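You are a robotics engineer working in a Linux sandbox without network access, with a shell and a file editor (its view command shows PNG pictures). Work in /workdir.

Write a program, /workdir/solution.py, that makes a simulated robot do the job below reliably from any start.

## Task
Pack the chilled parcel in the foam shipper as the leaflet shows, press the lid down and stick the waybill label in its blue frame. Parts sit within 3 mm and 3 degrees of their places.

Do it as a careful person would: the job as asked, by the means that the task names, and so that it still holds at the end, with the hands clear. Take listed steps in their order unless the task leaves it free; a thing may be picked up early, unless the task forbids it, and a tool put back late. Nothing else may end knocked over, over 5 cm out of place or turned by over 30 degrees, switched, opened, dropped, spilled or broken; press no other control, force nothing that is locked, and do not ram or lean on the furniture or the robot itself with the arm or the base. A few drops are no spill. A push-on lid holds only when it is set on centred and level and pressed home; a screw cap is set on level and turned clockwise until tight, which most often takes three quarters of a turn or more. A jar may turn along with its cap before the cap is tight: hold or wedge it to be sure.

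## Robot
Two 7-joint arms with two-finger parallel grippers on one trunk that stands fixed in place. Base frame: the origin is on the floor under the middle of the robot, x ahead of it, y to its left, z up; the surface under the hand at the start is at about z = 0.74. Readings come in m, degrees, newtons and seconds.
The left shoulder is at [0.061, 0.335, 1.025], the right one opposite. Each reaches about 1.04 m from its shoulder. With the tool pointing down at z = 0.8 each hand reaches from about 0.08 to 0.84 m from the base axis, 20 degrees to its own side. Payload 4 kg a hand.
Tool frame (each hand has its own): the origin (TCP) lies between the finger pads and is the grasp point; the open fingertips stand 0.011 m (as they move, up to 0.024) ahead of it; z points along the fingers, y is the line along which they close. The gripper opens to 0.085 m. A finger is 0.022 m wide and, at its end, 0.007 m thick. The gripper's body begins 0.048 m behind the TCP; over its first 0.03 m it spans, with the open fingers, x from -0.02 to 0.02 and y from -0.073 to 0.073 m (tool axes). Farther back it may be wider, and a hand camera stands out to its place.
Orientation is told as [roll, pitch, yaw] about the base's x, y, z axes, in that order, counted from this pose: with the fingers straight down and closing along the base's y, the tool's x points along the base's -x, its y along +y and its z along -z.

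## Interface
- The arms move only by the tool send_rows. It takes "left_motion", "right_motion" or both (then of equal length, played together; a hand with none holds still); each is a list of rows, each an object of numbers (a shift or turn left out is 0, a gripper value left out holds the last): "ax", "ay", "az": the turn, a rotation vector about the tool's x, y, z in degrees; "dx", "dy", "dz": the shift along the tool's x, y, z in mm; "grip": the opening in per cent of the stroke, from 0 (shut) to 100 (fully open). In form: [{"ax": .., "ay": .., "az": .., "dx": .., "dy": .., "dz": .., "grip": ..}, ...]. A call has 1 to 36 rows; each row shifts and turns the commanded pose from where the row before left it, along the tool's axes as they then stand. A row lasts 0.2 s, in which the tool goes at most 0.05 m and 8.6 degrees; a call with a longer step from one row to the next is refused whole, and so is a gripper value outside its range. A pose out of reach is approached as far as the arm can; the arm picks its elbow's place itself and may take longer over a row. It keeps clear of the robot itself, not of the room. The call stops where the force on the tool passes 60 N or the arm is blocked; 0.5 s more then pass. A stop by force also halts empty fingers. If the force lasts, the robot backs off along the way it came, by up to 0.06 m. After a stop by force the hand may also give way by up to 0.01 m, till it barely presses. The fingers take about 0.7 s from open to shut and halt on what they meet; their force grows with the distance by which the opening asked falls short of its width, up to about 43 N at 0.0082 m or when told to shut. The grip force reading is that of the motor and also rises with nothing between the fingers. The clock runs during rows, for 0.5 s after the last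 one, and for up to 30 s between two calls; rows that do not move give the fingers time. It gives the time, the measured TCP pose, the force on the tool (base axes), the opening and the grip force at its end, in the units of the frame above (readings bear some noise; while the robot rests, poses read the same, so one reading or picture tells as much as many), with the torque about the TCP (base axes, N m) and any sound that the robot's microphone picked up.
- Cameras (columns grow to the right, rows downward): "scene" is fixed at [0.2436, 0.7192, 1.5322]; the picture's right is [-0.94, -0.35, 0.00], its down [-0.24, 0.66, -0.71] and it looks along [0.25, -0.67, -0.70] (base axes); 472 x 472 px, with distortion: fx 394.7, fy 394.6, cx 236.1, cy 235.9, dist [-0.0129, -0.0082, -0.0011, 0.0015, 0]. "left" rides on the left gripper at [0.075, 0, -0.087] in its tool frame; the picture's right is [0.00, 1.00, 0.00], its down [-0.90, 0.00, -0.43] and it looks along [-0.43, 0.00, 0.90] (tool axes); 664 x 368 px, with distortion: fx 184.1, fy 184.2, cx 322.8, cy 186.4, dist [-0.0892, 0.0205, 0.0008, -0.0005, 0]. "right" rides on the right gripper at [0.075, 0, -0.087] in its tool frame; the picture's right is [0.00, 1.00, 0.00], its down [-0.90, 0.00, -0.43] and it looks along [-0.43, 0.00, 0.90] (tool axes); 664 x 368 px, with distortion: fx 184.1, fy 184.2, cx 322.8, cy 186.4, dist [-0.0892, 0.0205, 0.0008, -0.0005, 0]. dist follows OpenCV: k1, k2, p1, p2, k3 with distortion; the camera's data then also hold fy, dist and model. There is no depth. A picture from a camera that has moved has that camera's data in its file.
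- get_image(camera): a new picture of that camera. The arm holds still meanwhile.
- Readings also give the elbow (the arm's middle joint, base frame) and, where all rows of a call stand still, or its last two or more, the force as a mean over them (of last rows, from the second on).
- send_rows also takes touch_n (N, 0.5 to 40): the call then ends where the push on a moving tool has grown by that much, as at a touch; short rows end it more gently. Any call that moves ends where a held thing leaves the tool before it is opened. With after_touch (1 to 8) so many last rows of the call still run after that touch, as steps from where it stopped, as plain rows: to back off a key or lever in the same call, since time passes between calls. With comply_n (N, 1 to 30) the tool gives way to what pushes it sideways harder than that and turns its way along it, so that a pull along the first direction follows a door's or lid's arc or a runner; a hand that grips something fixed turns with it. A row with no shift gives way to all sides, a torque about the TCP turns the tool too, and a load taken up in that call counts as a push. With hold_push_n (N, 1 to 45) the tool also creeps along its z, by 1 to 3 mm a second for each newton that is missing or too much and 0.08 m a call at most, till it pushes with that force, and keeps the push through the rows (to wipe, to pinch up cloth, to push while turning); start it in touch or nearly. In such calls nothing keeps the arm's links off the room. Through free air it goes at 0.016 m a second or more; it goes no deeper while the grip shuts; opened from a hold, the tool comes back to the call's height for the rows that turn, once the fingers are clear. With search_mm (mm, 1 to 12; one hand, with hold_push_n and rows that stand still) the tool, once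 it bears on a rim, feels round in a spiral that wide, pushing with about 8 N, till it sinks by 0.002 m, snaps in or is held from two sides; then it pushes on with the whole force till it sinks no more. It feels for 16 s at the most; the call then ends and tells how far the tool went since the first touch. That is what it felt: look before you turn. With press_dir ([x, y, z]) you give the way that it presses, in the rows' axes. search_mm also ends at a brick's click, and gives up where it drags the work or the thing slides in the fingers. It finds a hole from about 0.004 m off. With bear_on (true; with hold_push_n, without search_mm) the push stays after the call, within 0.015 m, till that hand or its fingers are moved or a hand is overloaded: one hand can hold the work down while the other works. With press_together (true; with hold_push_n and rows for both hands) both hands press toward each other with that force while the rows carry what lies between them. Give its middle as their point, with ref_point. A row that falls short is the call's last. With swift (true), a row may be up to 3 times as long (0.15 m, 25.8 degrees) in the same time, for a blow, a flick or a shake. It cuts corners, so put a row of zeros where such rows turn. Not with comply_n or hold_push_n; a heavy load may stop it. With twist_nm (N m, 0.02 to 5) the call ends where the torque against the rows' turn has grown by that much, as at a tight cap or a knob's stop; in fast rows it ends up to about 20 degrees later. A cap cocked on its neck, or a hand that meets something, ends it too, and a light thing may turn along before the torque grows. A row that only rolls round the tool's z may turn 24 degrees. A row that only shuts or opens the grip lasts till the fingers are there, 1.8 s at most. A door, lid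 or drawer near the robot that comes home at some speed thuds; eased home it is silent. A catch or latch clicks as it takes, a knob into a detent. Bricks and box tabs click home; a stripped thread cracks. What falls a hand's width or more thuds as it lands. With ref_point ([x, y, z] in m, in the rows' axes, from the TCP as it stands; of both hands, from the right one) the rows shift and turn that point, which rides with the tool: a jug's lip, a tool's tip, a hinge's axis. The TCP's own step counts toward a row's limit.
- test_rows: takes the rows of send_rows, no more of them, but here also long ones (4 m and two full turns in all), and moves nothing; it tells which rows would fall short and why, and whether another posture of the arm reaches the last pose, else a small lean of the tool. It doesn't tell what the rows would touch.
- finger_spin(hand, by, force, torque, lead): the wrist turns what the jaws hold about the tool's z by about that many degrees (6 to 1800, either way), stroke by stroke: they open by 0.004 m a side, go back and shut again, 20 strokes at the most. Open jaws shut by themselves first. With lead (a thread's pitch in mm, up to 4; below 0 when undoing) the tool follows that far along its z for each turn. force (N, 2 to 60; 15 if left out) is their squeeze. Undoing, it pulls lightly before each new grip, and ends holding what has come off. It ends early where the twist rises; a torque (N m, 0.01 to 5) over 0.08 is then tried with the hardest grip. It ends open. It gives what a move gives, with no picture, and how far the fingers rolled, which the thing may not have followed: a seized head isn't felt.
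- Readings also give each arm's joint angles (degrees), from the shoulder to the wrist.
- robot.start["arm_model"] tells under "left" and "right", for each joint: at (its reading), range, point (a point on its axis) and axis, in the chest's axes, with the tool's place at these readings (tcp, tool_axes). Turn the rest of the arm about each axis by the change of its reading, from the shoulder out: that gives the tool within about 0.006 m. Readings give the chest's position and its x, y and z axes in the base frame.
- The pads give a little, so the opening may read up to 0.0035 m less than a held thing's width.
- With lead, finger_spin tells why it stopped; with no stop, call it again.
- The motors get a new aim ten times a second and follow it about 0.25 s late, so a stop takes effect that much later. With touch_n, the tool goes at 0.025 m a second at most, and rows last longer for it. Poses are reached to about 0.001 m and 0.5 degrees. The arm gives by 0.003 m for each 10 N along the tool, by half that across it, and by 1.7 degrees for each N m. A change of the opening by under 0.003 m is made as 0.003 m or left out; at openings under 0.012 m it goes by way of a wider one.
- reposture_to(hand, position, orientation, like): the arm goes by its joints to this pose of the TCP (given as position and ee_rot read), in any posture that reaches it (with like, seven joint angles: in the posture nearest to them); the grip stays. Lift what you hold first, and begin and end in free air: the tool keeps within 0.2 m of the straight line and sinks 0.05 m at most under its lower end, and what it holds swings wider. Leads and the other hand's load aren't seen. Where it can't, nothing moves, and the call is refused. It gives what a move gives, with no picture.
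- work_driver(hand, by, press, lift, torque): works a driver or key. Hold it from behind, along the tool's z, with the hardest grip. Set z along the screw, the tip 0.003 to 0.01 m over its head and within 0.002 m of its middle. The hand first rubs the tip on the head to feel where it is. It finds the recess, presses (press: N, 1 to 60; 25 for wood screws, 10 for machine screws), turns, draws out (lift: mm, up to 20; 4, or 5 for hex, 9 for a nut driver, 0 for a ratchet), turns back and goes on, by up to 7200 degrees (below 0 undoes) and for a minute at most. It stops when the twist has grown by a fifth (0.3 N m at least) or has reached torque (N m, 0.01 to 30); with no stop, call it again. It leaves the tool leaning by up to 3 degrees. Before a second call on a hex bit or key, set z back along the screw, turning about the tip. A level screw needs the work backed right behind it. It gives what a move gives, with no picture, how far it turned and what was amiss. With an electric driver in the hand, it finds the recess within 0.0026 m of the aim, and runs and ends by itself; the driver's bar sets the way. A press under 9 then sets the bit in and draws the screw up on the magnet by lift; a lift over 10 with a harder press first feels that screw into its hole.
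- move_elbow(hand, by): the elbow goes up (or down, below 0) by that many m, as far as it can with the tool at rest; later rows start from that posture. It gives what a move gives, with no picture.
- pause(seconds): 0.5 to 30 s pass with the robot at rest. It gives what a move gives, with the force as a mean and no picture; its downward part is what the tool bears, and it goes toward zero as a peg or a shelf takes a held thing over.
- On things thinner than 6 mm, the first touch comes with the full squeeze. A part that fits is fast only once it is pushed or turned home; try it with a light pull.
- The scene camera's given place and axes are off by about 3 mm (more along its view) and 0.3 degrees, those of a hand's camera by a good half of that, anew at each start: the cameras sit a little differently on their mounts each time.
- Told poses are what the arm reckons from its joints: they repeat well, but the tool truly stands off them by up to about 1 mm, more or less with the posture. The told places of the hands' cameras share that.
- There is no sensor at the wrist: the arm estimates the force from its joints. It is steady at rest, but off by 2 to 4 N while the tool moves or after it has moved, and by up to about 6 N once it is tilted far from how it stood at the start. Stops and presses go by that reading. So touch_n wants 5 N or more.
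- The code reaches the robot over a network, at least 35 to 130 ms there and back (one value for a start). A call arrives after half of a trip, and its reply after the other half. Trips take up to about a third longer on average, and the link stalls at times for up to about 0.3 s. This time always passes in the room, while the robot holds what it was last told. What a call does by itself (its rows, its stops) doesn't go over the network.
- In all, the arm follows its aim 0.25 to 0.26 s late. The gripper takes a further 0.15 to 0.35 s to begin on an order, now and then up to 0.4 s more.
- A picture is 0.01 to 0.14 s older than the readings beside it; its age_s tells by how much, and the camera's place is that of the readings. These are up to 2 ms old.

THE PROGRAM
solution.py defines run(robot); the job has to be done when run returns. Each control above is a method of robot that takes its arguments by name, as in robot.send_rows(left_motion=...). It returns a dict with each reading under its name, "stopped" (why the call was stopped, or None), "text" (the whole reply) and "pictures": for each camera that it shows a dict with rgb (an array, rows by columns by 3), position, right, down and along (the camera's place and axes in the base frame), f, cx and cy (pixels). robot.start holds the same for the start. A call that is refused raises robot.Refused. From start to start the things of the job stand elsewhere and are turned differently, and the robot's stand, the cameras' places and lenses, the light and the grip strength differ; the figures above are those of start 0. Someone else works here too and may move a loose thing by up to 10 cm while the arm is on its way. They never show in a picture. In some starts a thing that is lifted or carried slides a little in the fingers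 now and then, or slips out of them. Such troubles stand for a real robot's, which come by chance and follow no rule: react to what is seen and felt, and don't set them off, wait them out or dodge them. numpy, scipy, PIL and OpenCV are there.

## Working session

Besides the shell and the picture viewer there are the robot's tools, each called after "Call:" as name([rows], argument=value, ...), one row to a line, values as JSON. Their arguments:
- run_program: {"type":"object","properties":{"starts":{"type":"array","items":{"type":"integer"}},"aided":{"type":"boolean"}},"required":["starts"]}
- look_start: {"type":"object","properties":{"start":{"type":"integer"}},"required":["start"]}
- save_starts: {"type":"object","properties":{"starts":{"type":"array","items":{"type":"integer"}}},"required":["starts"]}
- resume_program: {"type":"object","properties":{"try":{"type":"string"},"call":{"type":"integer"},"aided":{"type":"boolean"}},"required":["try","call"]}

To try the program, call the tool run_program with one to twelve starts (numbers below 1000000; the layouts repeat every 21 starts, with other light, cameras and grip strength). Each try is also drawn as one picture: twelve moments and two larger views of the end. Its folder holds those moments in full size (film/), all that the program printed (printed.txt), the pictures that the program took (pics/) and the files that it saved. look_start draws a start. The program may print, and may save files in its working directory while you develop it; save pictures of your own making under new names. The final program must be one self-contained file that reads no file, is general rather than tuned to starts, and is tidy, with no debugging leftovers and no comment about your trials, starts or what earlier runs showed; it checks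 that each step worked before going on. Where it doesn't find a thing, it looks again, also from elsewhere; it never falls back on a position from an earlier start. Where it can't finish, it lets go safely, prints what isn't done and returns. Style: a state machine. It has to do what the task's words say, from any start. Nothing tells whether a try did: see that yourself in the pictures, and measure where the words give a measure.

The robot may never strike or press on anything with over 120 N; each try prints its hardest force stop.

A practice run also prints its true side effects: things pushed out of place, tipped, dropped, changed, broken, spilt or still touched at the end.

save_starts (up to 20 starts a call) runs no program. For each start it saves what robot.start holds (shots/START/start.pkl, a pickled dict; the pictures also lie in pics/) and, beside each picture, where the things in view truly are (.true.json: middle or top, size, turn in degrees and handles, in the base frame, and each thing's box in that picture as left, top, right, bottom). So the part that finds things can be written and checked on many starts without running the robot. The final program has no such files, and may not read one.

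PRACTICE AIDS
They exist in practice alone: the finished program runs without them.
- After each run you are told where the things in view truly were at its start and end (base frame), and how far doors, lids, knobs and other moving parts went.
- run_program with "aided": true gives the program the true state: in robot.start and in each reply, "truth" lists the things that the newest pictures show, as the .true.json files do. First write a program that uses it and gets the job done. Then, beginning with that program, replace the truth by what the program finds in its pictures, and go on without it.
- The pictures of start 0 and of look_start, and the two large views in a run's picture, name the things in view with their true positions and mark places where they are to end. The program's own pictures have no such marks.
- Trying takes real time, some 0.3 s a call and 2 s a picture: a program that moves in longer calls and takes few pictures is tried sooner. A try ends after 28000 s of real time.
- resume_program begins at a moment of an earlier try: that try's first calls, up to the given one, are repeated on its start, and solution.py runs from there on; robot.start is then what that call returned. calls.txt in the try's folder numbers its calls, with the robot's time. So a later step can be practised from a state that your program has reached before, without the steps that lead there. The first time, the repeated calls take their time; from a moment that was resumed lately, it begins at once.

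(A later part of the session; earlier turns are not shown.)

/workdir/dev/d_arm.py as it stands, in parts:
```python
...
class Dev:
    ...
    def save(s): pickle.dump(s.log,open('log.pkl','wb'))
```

```bash
cd /workdir && cat src/p70_job.py
```

```text
# ---------------------------------------------------------------- the job

MOST_STEPS, MOST_SETBACKS, MOST_SURVEYS, MOST_DRAGS = 500, 20, 5, 8
# A part that doesn't go in is tried a little aside, in the shipper's axes.
NUDGES = 0.0015 * np.array([(0, 0, 0), (0, 0, 0), (1, 0, 0), (-1, 0, 0), (0, 1, 0), (0, -1, 0)])


class Job:
    """A state machine: each state is a method that does one step, checks it and gives the next state.
    A step that fails, or whose pictures give nothing to reckon with, leads to the state `recover`."""

    def __init__(self, robot):
        self.link, self.room = Link(robot), Room()
        self.arms = [Arm(self.link, hand) for hand in HANDS]
        self.views, self.pressed = {}, set()
        self.plan = self.print = self.sought = None
        self.setbacks = self.surveys = self.drags = 0

    def run(self):
        state, steps = self.survey, 0
        while state:
            try:
                state = state()
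            except (Setback, ValueError) as setback:
                print(f"{state.__name__}: {setback}")
                state = self.recover
                self.setbacks += 1
            steps += 1
            if state and (steps > MOST_STEPS or self.setbacks > MOST_SETBACKS):
                return self.finish()

    def free_arms(self):
        return [arm for arm in self.arms if not arm.load]

    def use(self, arm):
        """Makes this arm the working one, and puts the other out of the way."""
        self.arms.sort(key=lambda other: other is not arm)
        self.arms[1].retire(self.room)
        return arm

    def look_round(self, spot, again=False):
        """Three views of a spot from above, with a free arm."""
        arm, poses = easiest_views(self.room, self.free_arms(), spot, again)
        self.use(arm)
        views = []
        for pose in poses:
            arm.travel(pose, self.room)
            views.append(arm.look())
        return views

    def review(self, spot, again=False):
        """Looks round a spot where something fell, and notes if that has shifted the shipper or the lid."""
        room, views = self.room, self.look_round(spot, again)
        for lid in room.loose(LID):
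            locate(room, lid, views)
        if not sight_shipper(room, views) and apart(room.one(SHIPPER).pose, Pose(spot)) < 0.2:
            with contextlib.suppress(Setback):
                self.find_shipper()
        return views

    def look_down(self, spot, spin=0):
        """A close view of a spot from above, with a free arm."""
        arm = self.use(self.free_arms()[0])
        axes = hand_axes(bearing(arm.aim.R[:, 0]) + spin)
        arm.travel(arm.within_reach(Pose(spot - 0.03 * axes[:, 0], axes).at_height(spot[2] + 0.15)), self.room)
        return arm.look()

    def find_shipper(self):
        """Looks for the open shipper round its last place."""
        last = self.room.one(SHIPPER).pose
        views = self.look_round(last.p)
        if not sight_shipper(self.room, views, [pose for pose, _ in SHIPPER.spot(views, around(last, 0.16), 4)]):
            raise Setback("the shipper isn't in sight")

    # ---- taking stock

    def survey(self):
        """Each arm looks over its half of the bench, each time from a little elsewhere."""
        shift = np.array([(0, 0), (-0.09, 0.07), (0.04, -0.07)][self.surveys % 3])
        self.surveys += 1
        for arm in sorted(self.free_arms(), key=lambda arm: -abs(arm.pose.p[1])):
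            if arm in self.views:
                continue
            self.use(arm)
            out, views = arm.kinematics.outward, []
            for x, y, side in ((0.56, 0.42, -90), (0.56, 0.18, -90), (0.58, 0.04, 0)):
                pose = Pose((x + shift[0], out * (y + shift[1]), 1.03), hand_axes(out * side))
                arm.travel(arm.within_reach(pose), self.room)
                views.append(arm.look())
            if not arm.calibrated:
                self.calibrate(arm, views)
            self.views[arm] = views
        return self.take_stock

    def calibrate(self, arm, views):
        """Takes the camera's colour cast from the table, and its mount error from close looks at the shipper."""
        gain = (TABLE_COLOUR / np.median(np.vstack([view.table_colours() for view in views]), 0)).astype(np.float32)
        arm.gain = arm.gain * gain
        for view in views:
            view.rgb *= gain
        pose = spot_shipper(views)
        if not pose:
            raise Setback("the shipper isn't in sight")
        for side, height in ((-60, 0.92), (10, 0.90), (100, 0.88)):
            axes = hand_axes(-arm.kinematics.outward * side)
            arm.travel(arm.within_reach(Pose(pose.p - 0.025 * axes[:, 0], axes).at_height(height)), self.room)
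            views.append(arm.look())
        mount, pose = calibrate(views, SHIPPER.shape, pose, arm.mount)
        fits = [Fit(SHIPPER.shape, pose, [view], ON_LEVEL / 100, reaches=(2,)) for view in views]
        if any(fit.seen > 100 and fit.share < 0.5 for fit in fits) or not all(fit.good() for fit in fits[-3:]):
            raise Setback("the shipper's pictures don't agree")
        arm.mount, arm.calibrated = mount, True
        self.room.things = [Thing(SHIPPER, pose)]

    def take_stock(self):
        """Notes all things that aren't packed yet."""
        room, views, self.views = self.room, sum(self.views.values(), []), {}
        if not room.one(RACK):
            rack = find_rack(views)
            if not rack:
                raise Setback("the divider rack isn't in sight")
            room.furnish(rack, views)
        held = [arm.held for arm in self.arms]
        room.things = [thing for thing in room.things if thing.place or thing.kind in (SHIPPER, RACK) or thing in held]
        rack = room.one(RACK).pose
        room.things += [Thing(kind, fit.pose) for kind, fit in racked(rack, views)]
        area = (*BENCH[:2], rack.p[1] - 0.52, rack.p[1] + 0.58)
        for kind in (LID, LABEL, CHILLI, HONEY, BRICK):
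            fits = [fit for fit in kind.find(views, area, STOCK[kind] + 1) if not room.in_shipper(fit.pose)]
            room.things += [Thing(kind, fit.pose) for fit in fits[:STOCK[kind] - len(room.all(kind))]]
        for label in room.loose(LABEL):
            room.dispenser = label.pose = label.pose if label.pose.R[0, 0] > 0 else label.pose @ Pose.flat(0, 0, 0, 180)
        for kind, look in LOOKS.items():
            pose = len(room.all(kind)) < STOCK[kind] and look.find(views, room, area)
            if pose:
                self.sought = Thing(kind, pose, fallen=True)
                room.things.append(self.sought)
                return self.seek
        return self.choose

    def look_again(self):
        return self.survey if self.surveys < MOST_SURVEYS else self.finish

    def choose(self):
        """Picks the next step of the leaflet."""
        room, self.plan = self.room, None
        if not all(map(room.at, PACKING)):
            return self.plan_move
        if LID not in self.pressed:
            return self.press_lid
        if room.at(LABEL_PLACE):
            return self.inspect_label if LABEL in self.pressed else self.press_label
        self.plan = next((arm.load for arm in self.arms if arm.load), None)
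        if self.plan:
            return self.post_watcher
        return self.sight_label if room.one(LABEL) else self.look_again

    # ---- packing

    def plan_move(self):
        room, shipper, arms = self.room, self.room.one(SHIPPER).pose, self.free_arms()
        place = next(place for place in PACKING if not room.at(place))
        loose = sorted(room.loose(place.kind), key=lambda thing: apart(thing.pose, shipper))
        target = shipper @ place.pose
        fallen, standing = ([thing for thing in loose if thing.fallen == case] for case in (True, False))
        plans = itertools.chain((rescue_plan(room, arms, thing, target, place) for thing in fallen),
                                (best_plan(room, arms, thing, GRASPS[thing.kind], target, place) for thing in standing),
                                (staging_plan(room, arms, thing, target) for thing in standing))
        self.plan = next(filter(None, plans), None)
        if self.plan:
            return self.approach
        self.sought = next(iter(fallen), None)
        return self.drag if fallen and self.drags < MOST_DRAGS else self.look_again

    def drag(self):
        """Slides a fallen part that can't be taken up out into the open, with the fingertips on it or behind it."""
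        self.drags += 1
        plan = drag_plan(self.room, self.free_arms(), self.sought)
        if not plan:
            return self.look_again
        arm, pad, shift = plan
        self.sought.note_try(pad)
        self.use(arm).travel(pad.raised(0.03), self.room, opening=0)
        arm.line(pad.raised(-0.015), 0.003, touch_n=6)
        arm.follow(between(arm.aim, arm.aim.moved(shift), 0.005), hold_push_n=7, press_dir=(-pad.R[2]).tolist())
        arm.lift(0.05)
        self.sought.pose = self.sought.pose.moved(shift)
        return self.seek

    def approach(self):
        plan, arm = self.plan, self.use(self.plan.arm)
        planned = plan.thing.pose
        arm.travel(arm.within_reach(plan.before(0.018)), self.room, plan.grasp.opening)
        if plan.thing.fallen:
            return self.take
        if not locate(self.room, plan.thing, [arm.look()]):
            raise Setback(f"the {plan.thing.kind.name} isn't where it was")
        if apart(planned, plan.thing.pose) > 0.008 or planned.angle_to(plan.thing.pose) > 8:
            return self.choose
        return self.take

    def take(self):
        plan, arm = self.plan, self.plan.arm
        pick = plan.pick()
        plan.thing.note_try(pick)
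        arm.go(plan.before(0.005))
        came = arm.line(pick, 0.005, touch_n=10)
        if not (arm.is_at(pick, 0.005, 3) if plan.thing.fallen else came):
            raise Setback("the fingers met something")
        if not plan.thing.fallen:
            arm.settle(pick)
        arm.grip(0)
        if plan.thing.kind is LID:
            arm.follow([arm.aim])
        if not plan.is_held():
            arm.grip(plan.grasp.opening)
            raise Setback(f"the fingers missed the {plan.thing.kind.name}")
        arm.load = plan
        if not plan.grasp.tipped.tilt:
            plan.note_hold(arm.pose)
        way_out = UP if plan.thing.fallen else (plan.thing.pose @ plan.grasp.tipped).R[:, 2]
        arm.line(arm.aim.moved(0.02 * way_out), 0.007)
        return self.carry

    def hand_over(self):
        """Passes the part to the other hand, which takes it as it has to go in."""
        giving, taking, room = self.plan, self.plan.sequel, self.room
        giver, taker = giving.arm, taking.arm
        giver.travel(giving.put(room), room)
        giving.check_hold()
        hold = giver.pose @ giving.in_hand @ taking.grasp.tool
        taker.travel(hold @ Pose(-0.09 * UP), room, taking.grasp.opening)
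        taker.go(hold @ Pose(-0.05 * UP), 0.02)
        if taker.line(hold, 0.005, touch_n=8):
            taker.grip(0)
        if not taking.is_held():
            taker.grip(taking.grasp.opening)
            taker.back_off(0.09)
            raise Setback(f"the other hand missed the {giving.thing.kind.name}")
        self.plan = taker.load = taking
        giver.let_go()
        giver.back_off(0.08)
        return self.carry

    def carry(self):
        """Brings the thing over the shipper, and looks at both."""
        plan, arm, room = self.plan, self.use(self.plan.arm), self.room
        kind = plan.thing.kind
        plan.check_hold()
        if plan.sequel:
            return self.hand_over
        if plan.unsure:
            return self.show_divider
        above = plan.put(room).raised(room.highest(plan.thing) + HEADROOM - plan.target(room).p[2])
        if kind is LID:
            above = above.moved(0.14 * above.R[:, 1] * np.sign(above.R[:, 1] @ (plan.pick().p - above.p) or 1))
        arm.travel(arm.within_reach(above), room)
        plan.check_hold()
        if not plan.place.packed:
            return self.set_down
        view = arm.look()
        if kind not in DIVIDERS:
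            plan.note_slide(view, plan.held_kind().shape)
        view.hide(arm.pose.at(plan.outline()))
        if not sight_shipper(room, [view]) and plan.searches < 2:
            return self.seek_shipper
        return self.set_lid if plan.place is LID_PLACE else self.insert

    def seek_shipper(self):
        """The free hand looks for the shipper, as the one that carries doesn't see it."""
        self.plan.searches += 1
        self.find_shipper()
        return self.carry

    def line_up(self, entry):
        """Brings the held thing over its place and down to the entry. Gives by how much the aim must lead."""
        arm = self.plan.arm
        if apart(arm.aim, entry) > 0.004 or arm.aim.angle_to(entry) > 2:
            arm.go(arm.within_reach(entry.at_height(max(arm.aim.p[2], entry.p[2] + 0.015))))
        if not arm.line(entry, 0.005, touch_n=8):
            raise Setback(f"the {self.plan.thing.kind.name} met something above its place")
        return arm.settle(entry).p - entry.p

    def insert(self):
        """Lowers the thing till it touches, which must be where it stands on the floor."""
        plan, arm, room = self.plan, self.plan.arm, self.room
        axes = room.one(SHIPPER).pose.R
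        put, bias = plan.put(room).moved(axes @ NUDGES[plan.tries % len(NUDGES)]), axes @ plan.place.bias
        rim = LIP - FLOOR
        put = put.moved(self.line_up(put.moved(bias).raised(rim + 0.005)))
        corners = [arm.aim, put.moved(bias).raised(rim - 0.006), put.raised(rim - 0.012), put.raised(0.006)]
        path = [pose for a, b in zip(corners, corners[1:]) for pose in between(a, b, 0.004)]
        arm.follow(path + between(corners[-1], put.raised(-0.01), 0.002), touch_n=8)
        if not plan.is_held() or abs(arm.pose.p[2] - plan.put(room).p[2]) > 0.005:
            raise Setback(f"the {plan.thing.kind.name} doesn't go in")
        return self.let_go

    def set_down(self):
        """Lowers the thing onto its spot outside the shipper till it touches."""
        plan = self.plan
        put = plan.put(self.room)
        put = put.moved(self.line_up(put.raised(0.025)))
        plan.arm.line(put.raised(-0.012), 0.002, touch_n=8)
        plan.check_hold()
        return self.let_go

    def set_lid(self):
        """A squeezed lid is too narrow for the shipper: it is set on the bottles' caps and sinks as it is let go."""
        plan, arm = self.plan, self.plan.arm
        put, end = plan.put(self.room), plan.target(self.room).R[:, 0] * np.sign(plan.grasp.tool.p[0])
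        put = put.moved(-0.0007 * end)
        put = put.moved(self.line_up(put.raised(CAPS - LEDGE + 0.008)))
        arm.line(put.raised(CAPS - LEDGE + 0.001 if plan.held_kind() is SQUEEZED_LID else 0.0), 0.003, touch_n=8)
        return self.let_go

    def let_go(self):
        plan, arm, room = self.plan, self.plan.arm, self.room
        plan.thing.pose, plan.thing.place = plan.target(room), plan.place if plan.place.packed else None
        plan.thing.fallen = False
        arm.let_go()
        clear = arm.aim.raised(plan.grasp.depth + 0.008)
        above = arm.within_reach(clear.at_height(room.highest() + 0.06))
        arm.follow(between(arm.aim, clear, 0.012) + between(clear, above, 0.03))
        arm.grip(FULL_OPENING)
        if not plan.place.packed:
            return self.choose
        return self.inspect_lid if plan.place is LID_PLACE else self.inspect

    def inspect(self):
        """Checks that the part stands in its place; in doubt, from other sides."""
        thing, left_at, view = self.plan.thing, self.plan.thing.pose, self.plan.arm.look()
        if sight_shipper(self.room, [view]) and stands_packed(thing, view):
            return self.choose
        self.find_shipper()
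        if any(stands_packed(thing, self.look_down(thing.pose.p, spin)) for spin in (0, -90)):
            return self.choose
        thing.pose, thing.place = left_at, None
        raise Setback(f"the {thing.kind.name} isn't in its place")

    # ---- the lid

    def inspect_lid(self):
        """Checks that the lid lies level and flush on the shipper. If not, it counts as loose where it lies."""
        room, lid, self.plan = self.room, self.room.one(LID), None
        fit = Fit(LID.shape, lid.pose, [self.look_down(lid.pose.p)], ANYHOW, reaches=(8, 4, 2, 2))
        pose = fit.pose if fit.good(0.7) else find_lid(self.look_round(lid.pose.p), lid.pose)
        if pose and np.abs(pose.at(slab(SHIPPER_HALF, 0, 0))[:, 2] - TABLE - LEDGE).max() < 0.004:
            flush = Pose.flat(*pose.p[:2], TABLE, pose.yaw)
            room.move(room.one(SHIPPER), flush)
            room.move(lid, flush.raised(LEDGE))
            lid.place = LID_PLACE
            return self.choose
        lid.place = None
        self.pressed.discard(LID)
        if pose:
            room.move(lid, pose)
        else:
            room.things.remove(lid)
        raise Setback("the lid isn't seated")

    def press(self, spots, forces):
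        arm, pads = easiest_press(self.room, self.free_arms(), spots)
        if not arm:
            raise Setback("the lid can't be reached")
        self.use(arm).press(pads, forces, self.room)

    def press_lid(self):
        self.press(self.room.one(LID).pose.at([(x, 0, LID_TOP) for x in (0, 0.06, -0.06)]), (35, 18, 18))
        self.pressed.add(LID)
        return self.inspect_lid

    # ---- the label

    def sight_label(self):
        """Finds the label on its feeder and learns its print."""
        room, label = self.room, self.room.one(LABEL)
        arm = self.use(min(self.arms, key=lambda arm: np.linalg.norm(arm.kinematics.shoulder - label.pose.p)))
        arm.travel(arm.within_reach(label.pose @ Pose((-0.09, 0, 0.06), hand_axes(0, 30))), room)
        view, last = arm.look(), label.pose
        if not locate(room, label, [view]):
            room.things.remove(label)
            raise Setback("the label isn't on its feeder")
        room.dispenser = label.pose
        if apart(label.pose, last) > 0.015:
            return self.sight_label
        self.print, self.plan = Print(view, label.pose), label_plan(room, self.arms)
        if not self.plan:
            raise Setback("the label can't be reached")
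        return self.pinch_label

    def pinch_label(self):
        """Takes the label by the end that stands out from the feeder."""
        plan, arm, room = self.plan, self.use(self.plan.arm), self.room
        pinch = plan.pick()
        before = pinch.moved(-0.03 * plan.thing.pose.R[:, 0])
        arm.travel(before, room, LABEL_OPENING)
        came = arm.line(pinch, 0.006, touch_n=10)
        if came:
            arm.settle(pinch)
            arm.grip(0)
        if not came or arm.width > 0.008:
            arm.grip(LABEL_OPENING)
            arm.line(before, 0.006)
            raise Setback("the fingers met the feeder")
        arm.line(pinch.raised(0.03), 0.005)
        arm.line(arm.within_reach(before.raised(0.19)), 0.015)
        if shows_paper(arm.look(), plan.thing.pose):
            raise Setback("the label stayed on its feeder")
        arm.load = plan
        return self.post_watcher

    def post_watcher(self):
        """The free hand takes up a post from which it sees the frame, and checks that the lid is where it was."""
        plan, room, watcher = self.plan, self.room, self.free_arms()[0]
        for post in lookouts(room, watcher, plan)[2 * plan.tries:][:10]:
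            path = watcher.way(post, room)
            if path and watcher.follow(path, FULL_OPENING):
                break
        else:
            raise Setback("there is no post from which to watch the label")
        if not sight_frame(watcher.look(), plan.frame(room)):
            raise Setback("the lid isn't where it was")
        return self.lay_label

    def steer_label(self, rise, looks):
        """Slides the label on its far edge till the watcher sees it in line with the frame. Tells whether it is."""
        plan, arm, room, watcher = self.plan, self.plan.arm, self.room, self.free_arms()[0]
        for _ in range(looks):
            view = watcher.look()
            view.hide_hand(arm.pose, arm.width)
            off = self.print.match(view, plan.frame(room), max(rise, 0))
            if not off or np.linalg.norm(off.p) < 0.001 and abs(off.yaw) < 1:
                return bool(off)
            plan.shift = off.inv() @ plan.shift
            arm.line(plan.laying(room, rise), 0.003)
        return False

    def lay_label(self):
        """Sets the hanging label down on its far edge, where the glue doesn't take yet, and steers it into place."""
        plan, arm, room = self.plan, self.plan.arm, self.room
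        arc = plan.arc(room, plan.hanging, STEEP)
        arm.travel(arc[0].raised(0.03), room)
        if not arm.follow(between(arm.aim, arc[0], 0.01) + arc[1:]) or not self.steer_label(STEEP, 6):
            plan.shift = Pose()
            raise Setback("the label isn't seen in line with its frame")
        return self.stick_label

    def stick_label(self):
        """Lays the label out, and draws the lower finger level from under its end, so as not to lift it."""
        plan, arm, room = self.plan, self.plan.arm, self.room
        arm.follow(plan.arc(room, STEEP, SHALLOW))
        self.steer_label(SHALLOW, 4)
        arm.follow(plan.arc(room, SHALLOW, LAID))
        plan.thing.pose, plan.thing.place = plan.frame(room), LABEL_PLACE
        arm.let_go()
        arm.line(arm.aim.moved(-0.026 * plan.frame(room).R[:, 0]), 0.0015)
        arm.line(arm.aim.moved(-0.02 * arm.aim.R[:, 2]), 0.005)
        arm.lift(0.06)
        return self.choose

    def press_label(self):
        spots = [(x, y, 0) for x in (0.026, 0.052, 0, -0.026, -0.052) for y in (0, 0.034, -0.034)]
        self.press(self.room.one(LABEL).pose.at(spots), itertools.repeat(12))
        self.pressed.add(LABEL)
        return self.inspect_lid

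    def inspect_label(self):
        """Checks that the label lies in its frame. One that is stuck amiss can only be told of."""
        label = self.room.one(LABEL)
        off = self.print.match(self.look_down(self.room.one(LID).pose.p), label.pose)
        if not off or np.linalg.norm(off.p) > 0.003 or abs(off.yaw) > 3:
            label.place = None
        return self.finish

    # ---- when a step has failed

    def recover(self):
        """Takes the hands up, and goes on with what is still held or looks for what isn't."""
        plan, room = self.plan, self.room
        for arm in self.arms:
            arm.line(arm.within_reach(arm.aloft(arm.aim, room)), 0.012)
        if not all(arm.calibrated for arm in self.arms) or not room.one(RACK):
            return self.survey
        if plan:
            plan.tries += 1
        if room.at(LID_PLACE):
            return self.inspect_lid
        if not plan or plan.thing.place:
            return self.choose
        self.sought = plan.thing
        return self.retry if plan.arm.load else self.seek

    def retry(self):
        plan, thing = self.plan, self.plan.thing
        if not plan.is_held():
            below = plan.arm.pose @ plan.in_hand
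            if plan.place.packed and apart(below, plan.target(self.room)) < 0.01:
                return self.let_go
            plan.arm.load = None
            if apart(below, thing.pose) > 0.01:
                thing.pose = Pose.flat(*below.p[:2], TABLE, below.yaw)
            return self.seek
        if plan.tries > len(NUDGES):
            plan.turn_back(self.room)
        return self.show_divider if thing.kind in DIVIDERS and plan.tries % 3 == 1 and not plan.sequel else self.carry

    def show_divider(self):
        """Shows the held divider to the other hand's camera, as its own sees it only edge on."""
        plan, arm, room, watcher = self.plan, self.use(self.plan.arm), self.room, self.free_arms()[0]
        options = []
        for x, side, quarter in itertools.product((0.48, 0.55, 0.62), (60, 75, 90, 105), (90, -90)):
            spot, side = np.array([x, 0, 0.89]), -side * watcher.kinematics.outward
            shown = Pose.flat(*spot, side + quarter) @ plan.in_hand.inv()
            post = Pose(spot - 0.17 * heading(side) + 0.04 * UP, hand_axes(side, 60))
            cost = effort(room, arm, shown, 0.0, plan.thing) + effort(room, watcher, post, FULL_OPENING, None)
            options.append((cost, shown, post))
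        _, shown, post = min(options, key=first)
        arm.travel(shown, room)
        plan.check_hold()
        watcher.travel(post, room)
        view = watcher.look()
        align_on_finger(view, arm.pose, arm.width)
        view.hide_hand(arm.pose, arm.width)
        plan.note_slide(view, plan.thing.kind.outline)
        plan.unsure = False
        return self.carry

    def seek(self):
        """Looks for a thing that was moved or has fallen."""
        room, thing, self.plan = self.room, self.sought, None
        if thing.kind is LID:
            return self.inspect_lid
        views = self.review(thing.middle())
        if thing.kind not in DIVIDERS and not thing.fallen and locate(room, thing, views, 0.2):
            return self.choose
        look = LOOKS[thing.kind]
        likely = look.find(views, room, around(thing.pose, 0.2), thing, glimpse=True) or thing.pose
        pose = look.find(views + self.review(likely.at(look.middle), again=True), room, around(likely, 0.16), thing)
        if not pose:
            room.things.remove(thing)
            return self.look_again
        thing.pose, thing.fallen = pose, thing.kind in DIVIDERS or pose.tilt > 1 or pose.p[2] > TABLE + 0.001
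        return self.inspect_divider if room.in_shipper(pose) and room.at(PACKING[0]) else self.choose

    def inspect_divider(self):
        """Checks that a part that fell into the shipper hasn't toppled the long divider while that stood alone."""
        room, divider = self.room, self.room.at(PACKING[0])
        views = (self.look_down(divider.pose.p, spin).without([self.sought.corners()]) for spin in (0, -90))
        if room.at(PACKING[1]) or any(stands_packed(divider, view) for view in views):
            return self.choose
        divider.place, self.sought = None, divider
        return self.seek

    def finish(self):
        """Puts back what is still held, takes the hands away and tells what isn't done."""
        room = self.room
        for arm in self.arms:
            with contextlib.suppress(Setback, ValueError):
                if arm.load:
                    back = arm.load.turn_back(room)
                    arm.travel(back.raised(0.04), room)
                    arm.line(back, 0.004, touch_n=8)
                    arm.let_go()
                arm.retire(room)
        missing = collections.Counter(place.kind for place in PACKING + [LABEL_PLACE] if not room.at(place))
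        undone = [f"{kind.name} not in place ({count} of {STOCK[kind]})" for kind, count in missing.items()]
        undone += [f"{kind.name} not pressed down" for kind in (LID, LABEL) if kind not in self.pressed]
        print("Not done: " + "; ".join(undone) if undone else "The parcel is packed, shut and labelled.")


def run(robot):
    Job(robot).run()
```

View /workdir/runs/081_start97/film.png

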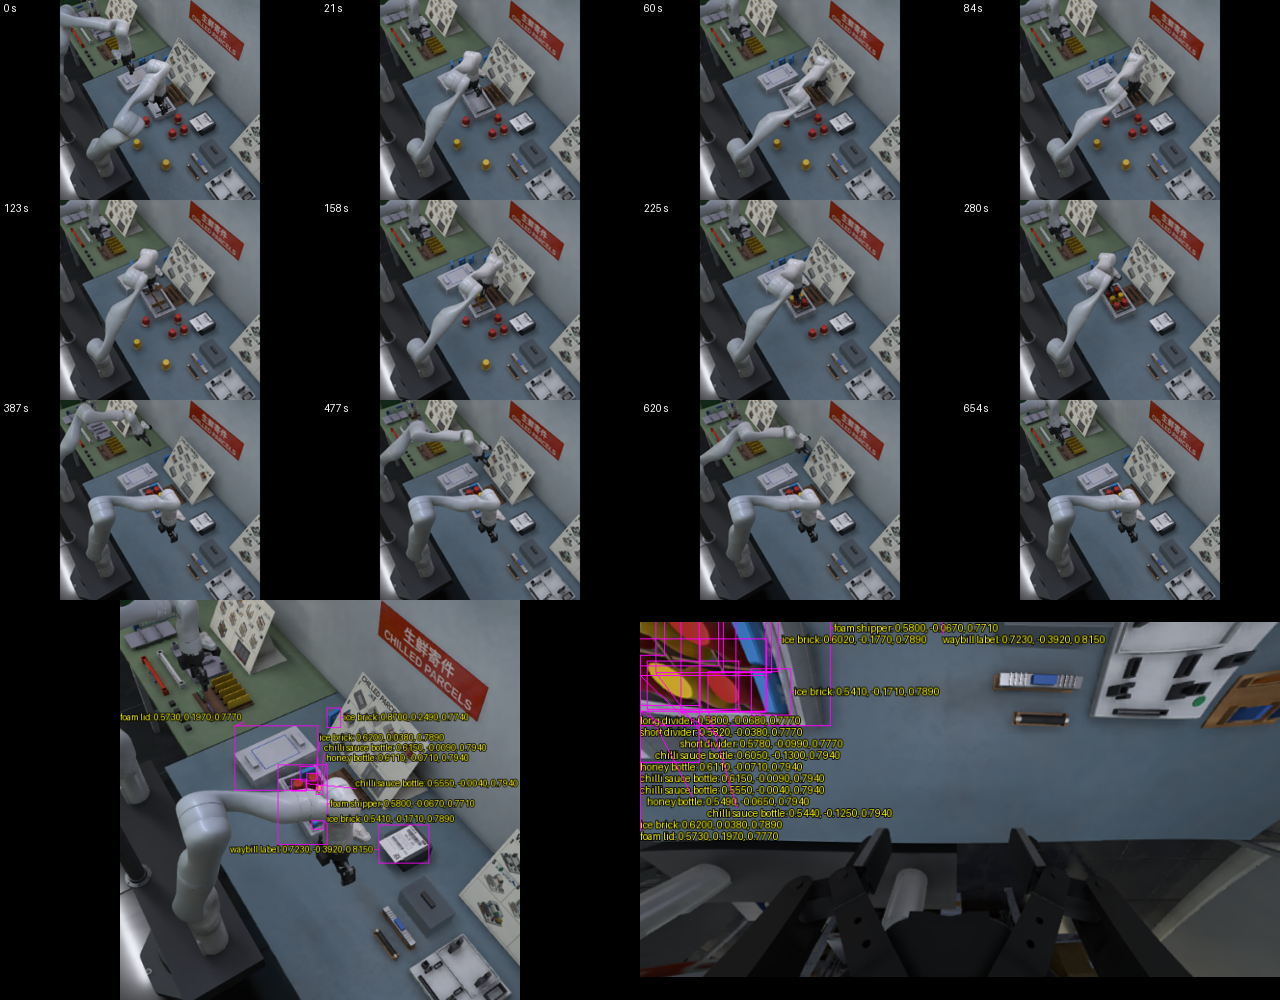

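```bash
cd /workdir && wc -l runs/081_start97/calls.txt && tail -60 runs/081_start97/calls.txt | cut -c1-200; ls runs/081_start97/pics | tail -30; ls runs/081_start97/film
```

```text
578 runs/081_start97/calls.txt
519 599.9 s test_rows
520 601.3 s send_rows
521 601.4 s get_image
522 602.0 s test_rows
523 603.8 s send_rows
524 603.9 s get_image
525 605.0 s send_rows
526 606.8 s send_rows
527 608.4 s send_rows
528 609.4 s send_rows
529 609.6 s test_rows
530 611.4 s send_rows
531 611.4 s get_image
532 611.5 s test_rows
533 613.3 s send_rows
534 613.3 s get_image
535 613.4 s test_rows
536 615.6 s send_rows
537 616.5 s send_rows
538 616.6 s get_image
539 617.2 s test_rows
540 619.7 s send_rows
541 619.8 s get_image
542 620.9 s send_rows
543 622.7 s send_rows
544 624.3 s send_rows
545 625.2 s send_rows
546 625.5 s test_rows
547 627.2 s send_rows
548 627.2 s get_image
549 627.3 s test_rows
550 628.9 s send_rows
551 629.0 s get_image
552 629.1 s test_rows
553 630.6 s send_rows
554 630.7 s get_image
555 631.2 s test_rows
556 633.0 s send_rows
557 633.1 s get_image
558 634.2 s send_rows
559 636.0 s send_rows
560 637.5 s send_rows
561 638.5 s send_rows
562 638.7 s test_rows
563 640.5 s send_rows
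564 640.6 s get_image
565 640.7 s test_rows
566 642.2 s send_rows
567 642.3 s get_image
568 642.4 s test_rows
569 643.9 s send_rows
570 644.0 s get_image
571 644.5 s test_rows
572 646.3 s send_rows
573 646.4 s get_image
574 647.4 s send_rows
575 649.2 s send_rows
576 649.5 s test_rows
577 653.0 s send_rows
578 654.0 s send_rows
566_left.json
566_left.png
569_left.json
569_left.png
572_left.json
572_left.png
579_left.json
579_left.png
582_left.json
582_left.png
586_left.json
586_left.png
590_left.json
590_left.png
597_left.json
597_left.png
600_left.json
600_left.png
603_left.json
603_left.png
606_left.json
606_left.png
613_left.json
613_left.png
616_left.json
616_left.png
619_left.json
619_left.png
622_left.json
622_left.png
00_0s.png
01_21s.png
02_60s.png
03_84s.png
04_123s.png
05_158s.png
06_225s.png
07_280s.png
08_387s.png
09_477s.png
10_620s.png
11_654s.png
```

```bash
cd /workdir && cat src/p50_arm.py && cat dev/d_log.py && cat runs/081_start97/pics/622_left.json
```

```text
# ---------------------------------------------------------------- the arms

DOWN = np.diag([-1.0, 1.0, -1.0])
HEADROOM = 0.02                         # between what is carried and the highest thing on the table


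class Setback(Exception):
    """A step that didn't work out."""


class Refusal(Setback):
    """A call that the robot refused."""


def between(a, b, step, twist=0.0):
    """Poses along the straight way from a to b, at most `step` apart, turning by `twist` about the vertical."""
    rest = turn_vector(a.R.T @ turn(UP, -twist) @ b.R)
    count = int(np.ceil(max(np.linalg.norm(b.p - a.p) / step, (abs(twist) + np.linalg.norm(rest)) / 8, 1)))
    return [Pose(a.p + (b.p - a.p) * t,
                 turn(UP, twist * t) @ a.R @ Rotation.from_rotvec(rest * t, degrees=True).as_matrix())
            for t in np.arange(1, count + 1) / count]


def rows(path):
    """The rows that lead from each pose to the next."""
    steps = (np.r_[1000 * a.local(b.p), turn_vector(a.R.T @ b.R)] for a, b in zip(path, path[1:]))
    return [dict(zip(("dx", "dy", "dz", "ax", "ay", "az"), step.tolist())) for step in steps]


class Link:
    """The robot's controls, and the newest readings."""

    def __init__(self, robot):
        self.robot, self.readings = robot, dict(robot.start)

    def call(self, control, **arguments):
        try:
            reply = getattr(self.robot, control)(**arguments)
        except self.robot.Refused as refusal:
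            raise Refusal(f"{control} was refused: {refusal}") from refusal
        self.readings.update(reply)
        return reply


class Arm:
    """One arm with its camera. `aim` is the pose that it was last sent to, `load` the plan whose thing it holds."""

    def __init__(self, link, hand):
        self.link, self.hand = link, hand
        chest = Pose(link.readings["chest position"], np.array(link.readings["chest axes"]).T)
        self.kinematics = Kinematics(link.readings["arm_model"][hand], chest)
        self.aim, self.load = self.pose, None
        self.mount, self.gain, self.calibrated = Pose(), 1.0, False
        self.rest = Pose((0.42, 0.45 * self.kinematics.outward, 1.02), hand_axes(0))

    def reading(self, name):
        return self.link.readings[f"{self.hand}_{name}"]

    @property
    def pose(self):
        turned = Rotation.from_euler("xyz", self.reading("ee_rot"), degrees=True).as_matrix()
        return Pose(self.reading("position"), turned @ DOWN)

    @property
    def width(self):
        return self.reading("gripper_width")

    @property
    def held(self):
        return self.load and self.load.thing

    def is_at(self, pose, distance, angle):
        return np.linalg.norm(self.pose.p - pose.p) < distance and self.pose.angle_to(pose) < angle

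    def follow(self, path, opening=None, **options):
        """Goes along the poses, one a row. Tells whether the hand came to the last one."""
        path = [self.aim] + path + path[-1:]
        motion = rows(path)
        if opening is not None:
            motion[0]["grip"] = 100 * opening / FULL_OPENING
        for done in range(0, len(motion), 36):
            part = motion[done:done + 36]
            reply = self.link.call("send_rows", **{self.hand + "_motion": part}, **options)
            self.aim = path[done + len(part)]
            came = not reply["stopped"] and self.is_at(self.aim, 0.012, 4)
            if not came or not self.is_at(self.aim, 0.0022, 1.2):
                self.aim = self.pose
            if not came:
                return False
        return True

    def can_follow(self, path):
        every = len(path) // 30 + 1
        motion = rows([self.aim] + path[every - 1::every] + path[-1:])
        return "fall short" not in self.link.robot.test_rows(**{self.hand + "_motion": motion})["text"]

    def line(self, goal, step=0.03, **options):
        return self.follow(between(self.aim, goal, step), **options)

    def go(self, goal, step=0.03, **options):
        if not self.line(goal, step, **options):
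            raise Setback(f"the {self.hand} hand didn't get where it was sent")

    def lift(self, height):
        self.line(self.within_reach(self.aim.raised(height)))

    def back_off(self, distance, step=0.01):
        self.line(self.aim.moved(-distance * self.aim.R[:, 2]), step)

    def settle(self, goal):
        """Takes out what the hand stands off the goal, and gives the aim at which it stands best."""
        for _ in range(3):
            off = goal.p - self.pose.p
            if np.hypot(*off[:2]) < 0.0008 and abs(off[2]) < 0.0012 and self.pose.angle_to(goal) < 0.6:
                break
            self.line(Pose(self.aim.p + 0.7 * off, goal.R))
        return self.aim

    def grip(self, opening):
        self.link.call("send_rows", **{self.hand + "_motion": [{"grip": 100 * opening / FULL_OPENING}]})

    def let_go(self):
        self.grip(self.load.release)
        self.load = None

    def reposture(self, goal):
        """Goes to the goal by the joints, into the easiest posture. Tells whether there was a way."""
        angles, _ = self.kinematics.posture(goal, 0.733)
        if angles is None:
            return False
        orientation = Rotation.from_matrix(goal.R @ DOWN).as_euler("xyz", degrees=True)
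        try:
            reply = self.link.call("reposture_to", hand=self.hand, position=goal.p.tolist(),
                                   orientation=orientation.tolist(), like=angles.tolist())
        except Refusal:
            return False
        self.aim = goal if self.is_at(goal, 0.0022, 1.2) else self.pose
        if reply["stopped"]:
            raise Setback(f"the {self.hand} arm was stopped")
        return True

    def within_reach(self, pose):
        """The pose, shifted level toward the shoulder or away from it as far as the arm demands."""
        wrist = self.kinematics.wrist(pose)
        level = np.hypot(*wrist[:2])
        allowed = np.clip(level, self.kinematics.nearest(wrist[2]), np.sqrt(max(0.727 ** 2 - wrist[2] ** 2, 0)))
        return pose.moved((allowed - level) * unit(wrist * [1, 1, 0]))

    def twist_to(self, goal):
        """The turn about the vertical to the goal that keeps the wrist's last joint within its range."""
        model = self.kinematics
        x, y, z, w = Rotation.from_matrix(goal.R @ self.aim.R.T).as_quat()
        twist = wrap(np.degrees(2 * np.arctan2(z, w)))
        angles, _ = model.posture(self.within_reach(goal), 0.733)
        if angles is None:
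            return twist
        swing = wrap(bearing(model.wrist(goal)) - bearing(model.wrist(self.aim)))
        roll = swing + model.signs[6] * (self.reading("joint angles")[6] - angles[6])
        return roll + wrap(twist - roll)

    def route(self, goal, twist, room):
        """The way across over everything on the table, bent where there is too little room."""
        start, end, routes = self.aloft(self.aim, room), self.aloft(goal, room), []
        for back, up in ((0, 0), (0.05, 0), (0.1, 0), (0.05, 0.05), (0.15, 0.05), (-0.08, 0.05)):
            a, b = (pose.moved(np.array([-back, 0, up])) for pose in (start, end))
            across = [start] + between(start, a, 0.04) + between(a, b, 0.046, twist) + between(b, end, 0.04)
            across = [self.within_reach(self.aloft(pose, room)) for pose in across]
            routes.append((min(room.gaps(pose.at(self.shape()), self.held).min() for pose in across), across))
            if routes[-1][0] > 0.012:
                break
        return max(routes, key=first)[1]

    def shape(self):
        """Points over the hand and its load, in tool axes."""
        return np.vstack([hand_points(FULL_OPENING)] + ([self.load.outline()] if self.load else []))

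    def aloft(self, pose, room, headroom=HEADROOM):
        """The pose, raised till the hand and its load are over everything on the table."""
        level = room.highest(self.held) + headroom
        return pose.raised(max(0.0, level - pose.at(self.shape())[:, 2].min()))

    def way(self, goal, room):
        """A path up, across and down to the goal that the arm can follow, or None."""
        near = self.twist_to(goal)
        for twist in (near, near - 360 * np.sign(near))[:1 + (abs(near) > 70)]:
            across = self.route(goal, twist, room)
            corners = [self.aim] + across + [goal]
            path = [pose for a, b in zip(corners, corners[1:])
                    if np.linalg.norm(a.p - b.p) > 2e-4 or a.angle_to(b) > 0.1
                    for pose in between(a, b, 0.048 if b in across[1:] else 0.03)] or [goal]
            if self.can_follow(path):
                return path
        return None

    def detour(self, goal, room):
        """Changes the arm's posture on the way to the goal, by way of its rest if need be. Gives the path left."""
        self.line(self.within_reach(self.aloft(self.aim, room, 0.07)))
        if self.reading("joint angles")[1] < 0:
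            # The shoulder has turned over; it can only turn back where the upper arm stands upright.
            self.line(self.rest)
            self.reposture(self.rest)
        above = [self.within_reach(self.aloft(goal, room, headroom)) for headroom in (0.07, 0.04, HEADROOM)]
        if not self.reposture(above[0]):
            self.follow(self.way(self.rest, room) or [])
            self.reposture(self.rest)
            path = self.way(goal, room)
            if path:
                return path
            if not any(map(self.reposture, above)):
                raise Setback(f"the {self.hand} arm finds no way there")
        return between(self.aim, goal, 0.03)

    def travel(self, goal, room, opening=FULL_OPENING):
        """Goes to the goal over everything on the table. Empty fingers take the given opening on the way."""
        if room.gaps(goal.at(hand_points(opening)), self.held).min() < -0.005:
            raise Setback(f"there is no room for the {self.hand} hand")
        self.follow(self.way(goal, room) or self.detour(goal, room), None if self.load else opening)
        if self.link.readings["stopped"]:
            raise Setback(f"the {self.hand} arm was stopped on its way")
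        if not self.is_at(goal, 0.0022, 1.2):
            self.go(goal)

    def retire(self, room):
        if not self.is_at(self.rest, 0.01, 5):
            self.travel(self.rest, room)

    def press(self, pads, forces, room):
        """Presses straight down with the shut fingertips at each of these poses in turn."""
        self.travel(pads[0].raised(0.03), room, opening=0)
        for pad, force in zip(pads, forces):
            over = pad.at_height(max(self.aim.p[2], pad.p[2] + 0.012))
            self.follow(between(self.aim, over, 0.04) + between(over, pad.raised(0.002), 0.008))
            self.follow([self.aim] * 9, hold_push_n=force, press_dir=(-pad.R[2]).tolist(), bear_on=True)
            firm = self.reading("contact_force")[2] > 0.6 * force and -0.025 < self.pose.p[2] - pad.p[2] < 0.006
            self.line(self.aim.at_height(pad.p[2] + 0.035), 0.015)
            if not firm:
                raise Setback("the fingers found nothing firm to press")

    def body(self, pose, opening):
        """Points along the arm and over its hand at a pose, each with the radius of what lies round it."""
        hand = pose.at(hand_points(opening))
        angles, _ = self.kinematics.posture(pose, 0.733)
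        joints = self.kinematics.forward(self.reading("joint angles") if angles is None else angles)[1]
        links = np.vstack([np.linspace(joints[1], joints[3], 8), np.linspace(joints[3], joints[5], 8)])
        return np.vstack([hand, links]), np.r_[np.zeros(len(hand)), np.full(len(links), 0.05)]

    def crowding(self, pose, opening, others):
        """A cost that grows as the arm at this pose nears the other arm's bodies, and is infinite close by."""
        points, radii = self.body(pose, opening)
        gap = min((spatial.distance.cdist(points, other) - radii[:, None] - thick).min() for other, thick in others)
        return 0.6 / gap if gap > 0.03 else np.inf

    def look(self):
        """A new view, without the fingers."""
        view = View(self.link.robot.get_image(camera=self.hand)["pictures"][self.hand], self.mount, self.gain)
        view.hide_fingers(self.pose, self.width)
        return view


# ================= development wrapper (not part of the final program) =================
import pickle, time, traceback, os, sys
_LOG = open('log.txt', 'w', buffering=1)
def dlog(*a): print(*a, file=_LOG)
NAMES = {SHIPPER: 'foam shipper', LID: 'foam lid', LABEL: 'waybill label', CHILLI: 'chilli sauce bottle', HONEY: 'honey bottle',
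         BRICK: 'ice brick', LONG_DIVIDER: 'long divider', SHORT_DIVIDER: 'short divider'}
def print(*a, **k):
    import builtins
    if k or not str(a[0]).split(':')[0].islower(): builtins.print(*[str(x)[:150] if not k else x for x in a], **k)
def r1(v, k=1000): return np.round(np.array(v) * k, 1).tolist()
class Spy:
    def __init__(s, robot, n0=0):
        s._r, s.Refused, s.start, s.n, s.truth, s.pics, s.state, s.job = robot, robot.Refused, robot.start, n0, robot.start.get('truth'), [], '', None
        s.first = {}; s.last = ''; s.end = Pose()
    def __getattr__(s, name):
        f = getattr(s._r, name)
        def call(**kw):
            forced = False
            if name == 'send_rows' and DROP and s.job and s.job.plan and s.job.plan.arm.load and (s.job.plan.arm.hand + '_motion') in kw:
                key = s.job.plan.arm.hand + '_motion'; k = DROP(s.job, s, kw[key])
                if k is not None:
                    k = min(k, len(kw[key]) - 1); m = [dict(x) for x in kw[key][:k + 3]]; m += [{} for _ in range(k + 9 - len(m))]
                    m[k]['grip'] = min(100, 100 * (s.job.plan.arm.width + 0.006) / 0.085); m[k + 4]['grip'] = 0
                    kw = {key: m}; forced = True; dlog('  FORCED DROP', s.job.plan.thing.kind.name, 'row', k)
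            r = f(**kw); s.n += 1
            if forced: r['stopped'] = 'forced'
            if name == 'get_image':
                s.truth = r.get('truth')
                s.pics.append((s.state, kw['camera'], r['pictures'][kw['camera']], {k: v for k, v in s.job.link.readings.items() if k not in ('pictures', 'truth', 'arm_model')}, s.truth, s.n))
                with open('pics.pkl', 'ab') as fh: pickle.dump(s.pics.pop(), fh)
                s.report(kw['camera'])
            elif name == 'test_rows':
                if 'fall short' in r['text']: dlog('  #%d test' % s.n, r['text'][:230])
            else:
                h = kw.get('hand') or ('left' if 'left_motion' in kw else 'right')
                if h + '_position' in r:
                    extra = [l for l in r['text'].split('\n') if l and not any(l.startswith(k) for k in ('clock', 'left_', 'right_', 'chest', 'left joints', 'right joints'))]
                    dlog('  #%d t%.1f %s %s n%d' % (s.n, r['clock'], name[:5], h[0], len(kw.get(h + '_motion', []))), r[h + '_position'], 'F', r[h + '_contact_force'], 'w', r[h + '_gripper_width'], r[h + '_grasp_force'],
                         'q', np.round(r[h + '_joint angles']).astype(int).tolist(), ' '.join(extra)[:200])
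            return r
        return call
    def true(s, thing, near):
        T = [t for t in s.truth or [] if t['name'] == NAMES.get(thing.kind)]
        return min(T, key=lambda t: np.linalg.norm(np.array(t['centre']) - near), default=None)
    def report(s, cam):
        job = s.job; plan = job.plan
        msg = '  #%d pic %s' % (s.n, cam)
        lab = isinstance(plan, LabelPlan)
        if lab: s.end = plan.end; plan = None
        if s.truth and not plan and job.room.at(LID_PLACE):
            T = {t['name']: t for t in s.truth}; a, b = T.get('waybill label'), T.get('foam lid')
            if a and b:
                fr = (job.room.one(LID).pose @ s.end).R
                msg += ' | label-lid %s yaw %.1f tilt %s z %s lid tilt %s' % (r1((np.array(a['centre']) - b['centre']) @ fr), wrap(a['yaw'] + 90 - b['yaw'], 180), a['tilt'], a['foot_top_z'], b['tilt'])
            if b: msg += ' | lid true-believed %s' % r1(np.array(b['centre']) - job.room.one(LID).pose.at([0, 0, 0.037]))
        if s.truth and plan:
            th = plan.thing; held = bool(plan.arm.load)
            pose = plan.arm.pose @ plan.in_hand if held else th.pose
            mid = pose.at([0, 0, th.kind.height / 2]); t = s.true(th, mid)
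            if t:
                frame = plan.arm.pose.R if held else job.room.one(SHIPPER).pose.R if th.place else np.eye(3)
                yaw = wrap(t['yaw'] + (90 if th.kind in (BRICK, LABEL) else 0) - pose.yaw, 180) if th.kind.period else 0
                msg += ' | true-believed %s %s yaw %.1f tilt %s' % ('tool' if held else 'box' if th.place else 'base', r1((np.array(t['centre']) - mid) @ frame), yaw, t['tilt'])
            sh = job.room.one(SHIPPER); t = s.true(sh, sh.pose.p)
            if t: msg += ' | shipper %s %.1f' % (r1((np.array(t['centre']) - sh.pose.p)[:2]), wrap(t['yaw'] - sh.pose.yaw, 180))
        dlog(msg)
_fit_init = Fit.__init__
def _fit(self, shape, guess, *a, **k):
    _fit_init(self, shape, guess, *a, **k)
    fr = sys._getframe(1)
    if fr.f_code.co_name == '<genexpr>': fr = sys._getframe(2)
    caller = fr.f_code.co_name
    if caller not in ('find', '<listcomp>', 'racked', 'find_rack', 'find_lid') and not (caller == 'note_slide' and self.share < 0.45):
        R = fr.f_locals['tool'].R if caller == 'note_slide' else np.eye(3)
        if caller == 'note_slide': guess = fr.f_locals['held']
        dlog('     fit[%s] share %.2f n%d shift %s turn %.1f' % (caller, self.share, self.seen, r1((self.pose.p - guess.p) @ R), self.pose.angle_to(guess)))
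Fit.__init__ = _fit
_match = Print.match
_minimize = optimize.minimize
class optimize:
    @staticmethod
    def minimize(*a, **k):
        r = _minimize(*a, **k); dlog('     match', np.round(r.x, 1).tolist(), round(float(-r.fun), 2)); return r
def _m(self, *a, **k):
    return _match(self, *a, **k)
Print.match = _m
KIND_LIST = [SHIPPER, LID, LABEL, RACK, CHILLI, HONEY, BRICK, LONG_DIVIDER, SHORT_DIVIDER]
class Pk(pickle.Pickler):
    def persistent_id(s, o):
        if isinstance(o, Kind): return ('kind', o.name)
        if isinstance(o, Place) and o in PACKING: return ('place', PACKING.index(o))
        if o is LABEL_PLACE: return ('labelplace', 0)
        if isinstance(o, View): return ('none', 0)
        if isinstance(o, Link): return ('link', 0)
        if type(o).__name__ in ('Pose', 'Thing', 'Room', 'Arm', 'Kinematics', 'Plan', 'Grasp', 'Place') and False: return None
class Un(pickle.Unpickler):
    def persistent_load(s, p): return [k for k in KIND_LIST if k.name == p[1]][0] if p[0] == 'kind' else PACKING[p[1]] if p[0] == 'place' else LABEL_PLACE if p[0] == 'labelplace' else None if p[0] == 'none' else s.link
    def find_class(s, m, n): return globals()[n] if n in globals() and isinstance(globals()[n], type) else super().find_class(m, n)
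def snapshot(job, state, n):
    import types
    mod = sys.modules.setdefault(Pose.__module__, types.ModuleType(Pose.__module__))
    for k, v in globals().items():
        if isinstance(v, type) and v.__module__ == Pose.__module__: setattr(mod, k, v)
    os.makedirs('snap', exist_ok=True)
    with open('snap/%04d_%s.pkl' % (n, state), 'wb') as f:
        Pk(f).dump({k: v for k, v in job.__dict__.items() if not callable(v)})
RESUME = None; STOP_AT = None; HOOK = None; DROP = None
def run(robot):
    spy = Spy(robot)
    if RESUME:
        spy.n = int(os.path.basename(RESUME[0]).split('_')[0])
        job = Job.__new__(Job); link = Link(spy); u = Un(open(RESUME[0], 'rb')); u.link = link
        job.__dict__.update(dict(views={}, print=None, pressed=set(), surveys=1)); job.__dict__.update(u.load()); job.link = link
        if job.__dict__.get('lid_pressed'): job.pressed.add(LID)
        for t in job.room.things: t.__dict__.setdefault('fallen', False); t.__dict__.setdefault('tried', [])
        if job.plan:
            job.plan.__dict__.setdefault('searches', 0); job.plan.__dict__.setdefault('sequel', None); job.plan.__dict__.setdefault('unsure', False)
        job.__dict__.setdefault('drags', 0)
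        if hasattr(job.room, 'furniture'): job.room.furniture[0] = (Pose(), [TRUNK])
        job.__dict__.setdefault('sought', job.plan and job.plan.thing)
        for a in job.arms: a.calibrated = True; a.__dict__.setdefault('load', None)
        if not hasattr(job.room, 'furniture'):
            rack = job.room.one(RACK).pose
            job.room.furniture = [(Pose(), [TRUNK]), (rack @ LEAFLET_FOOT, [LEAFLET]), (rack, NEXT_STATIONS + [BACK_WALL])]
    else:
        job = Job(spy)
    spy.job = job
    def traced(name):
        f = getattr(Job, name)
        def state():
            spy.state = name; t0 = time.process_time()
            p = job.plan
            dlog('== %s #%d t%.1f %s' % (name, spy.n, job.link.readings.get('clock', 0), ('%s %s pitch %d lean %d depth %d cost %.0f' % (p.thing.kind.name, p.arm.hand, np.degrees(np.arcsin(p.grasp.tool.R[2, 0])), p.grasp.tipped.tilt, p.grasp.depth * 1000, p.cost)) if p and name == 'approach' else ''))
            if name in ('choose', 'inspect_divider') and spy.last == 'seek':
                th = job.sought; t = spy.true(th, th.middle())
                dlog('     FOUND', th.kind.name, th.middle().round(3).tolist(), 'tilt %.0f' % th.pose.tilt, th.fallen, t and ('err', r1(t['centre'] - th.middle()), 'tilt', t['tilt']))
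            spy.last = name
            if name == 'let_go': dlog('     LETGO', r1((p.arm.pose.p - p.put(job.room).p) @ job.room.one(SHIPPER).pose.R))
            if name in SNAP_STATES: snapshot(job, name, spy.n)
            if STOP_AT and STOP_AT(job, name): return None
            try:
                return f(job)
            except Setback as e:
                dlog('!! setback', e); raise
            except ValueError:
                dlog(traceback.format_exc()); raise
        state.__name__ = name
        return state
    for name in STATE_NAMES:
        if hasattr(Job, name): setattr(job, name, traced(name))
    try:
        if HOOK: HOOK(job, spy)
        else: run_from(job, RESUME[1]) if RESUME else job.run()
    except Exception:
        dlog(traceback.format_exc()); print(traceback.format_exc()[-600:])
    dlog('== end t%.1f' % job.link.readings.get('clock', 0))
def run_from(job, name):
    real = job.survey
    def once():
        job.survey = real
        return getattr(job, name)
    job.survey = once
    job.run()
STATE_NAMES = 'inspect_divider survey take_stock seek choose approach take hand_over drag carry insert set_down set_lid let_go inspect inspect_lid press_lid recover retry show_divider seek_shipper sight_label pinch_label post_watcher lay_label stick_label press_label inspect_label finish'.split()
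SNAP_STATES = 'choose recover seek hand_over drag pinch_label post_watcher lay_label stick_label show_divider'.split()
def tr(spy, *names):
    for t in spy.truth or []:
        if t['name'] in names: dlog('     truth', t['name'], t['centre'], 'yaw', t['yaw'], 'tilt', t['tilt'], t['foot_top_z'], t['size'])
def snap_path(run, n):
    import glob
    return glob.glob('/workdir/runs/%s/snap/%04d_*.pkl' % (run, n))[0]
def relink(job, spy):
    job.link = Link(spy)
    for a in job.arms: a.link = job.link
{"position": [0.8834, 0.2506, 0.965], "right": [0.1696, -0.9855, -0.0072], "down": [-0.9829, -0.1686, -0.075], "along": [0.0727, 0.0197, -0.9972], "f": 184.1, "cx": 322.8, "cy": 186.4, "fy": 184.2, "dist": [-0.0892, 0.0205, 0.0008, -0.0005, 0], "model": "radial", "age_s": 0.047}
```

```bash
cd /workdir && python3 -c "
from PIL import Image
ims=[Image.open(f'runs/081_start97/pics/{n}_left.png') for n in (613,616,619,622)]
W,H=ims[0].size
o=Image.new('RGB',(2*W,2*H))
for i,m in enumerate(ims): o.paste(m,((i%2)*W,(i//2)*H))
o.save('v/s97.png')
"
```

```text
(no output)
```

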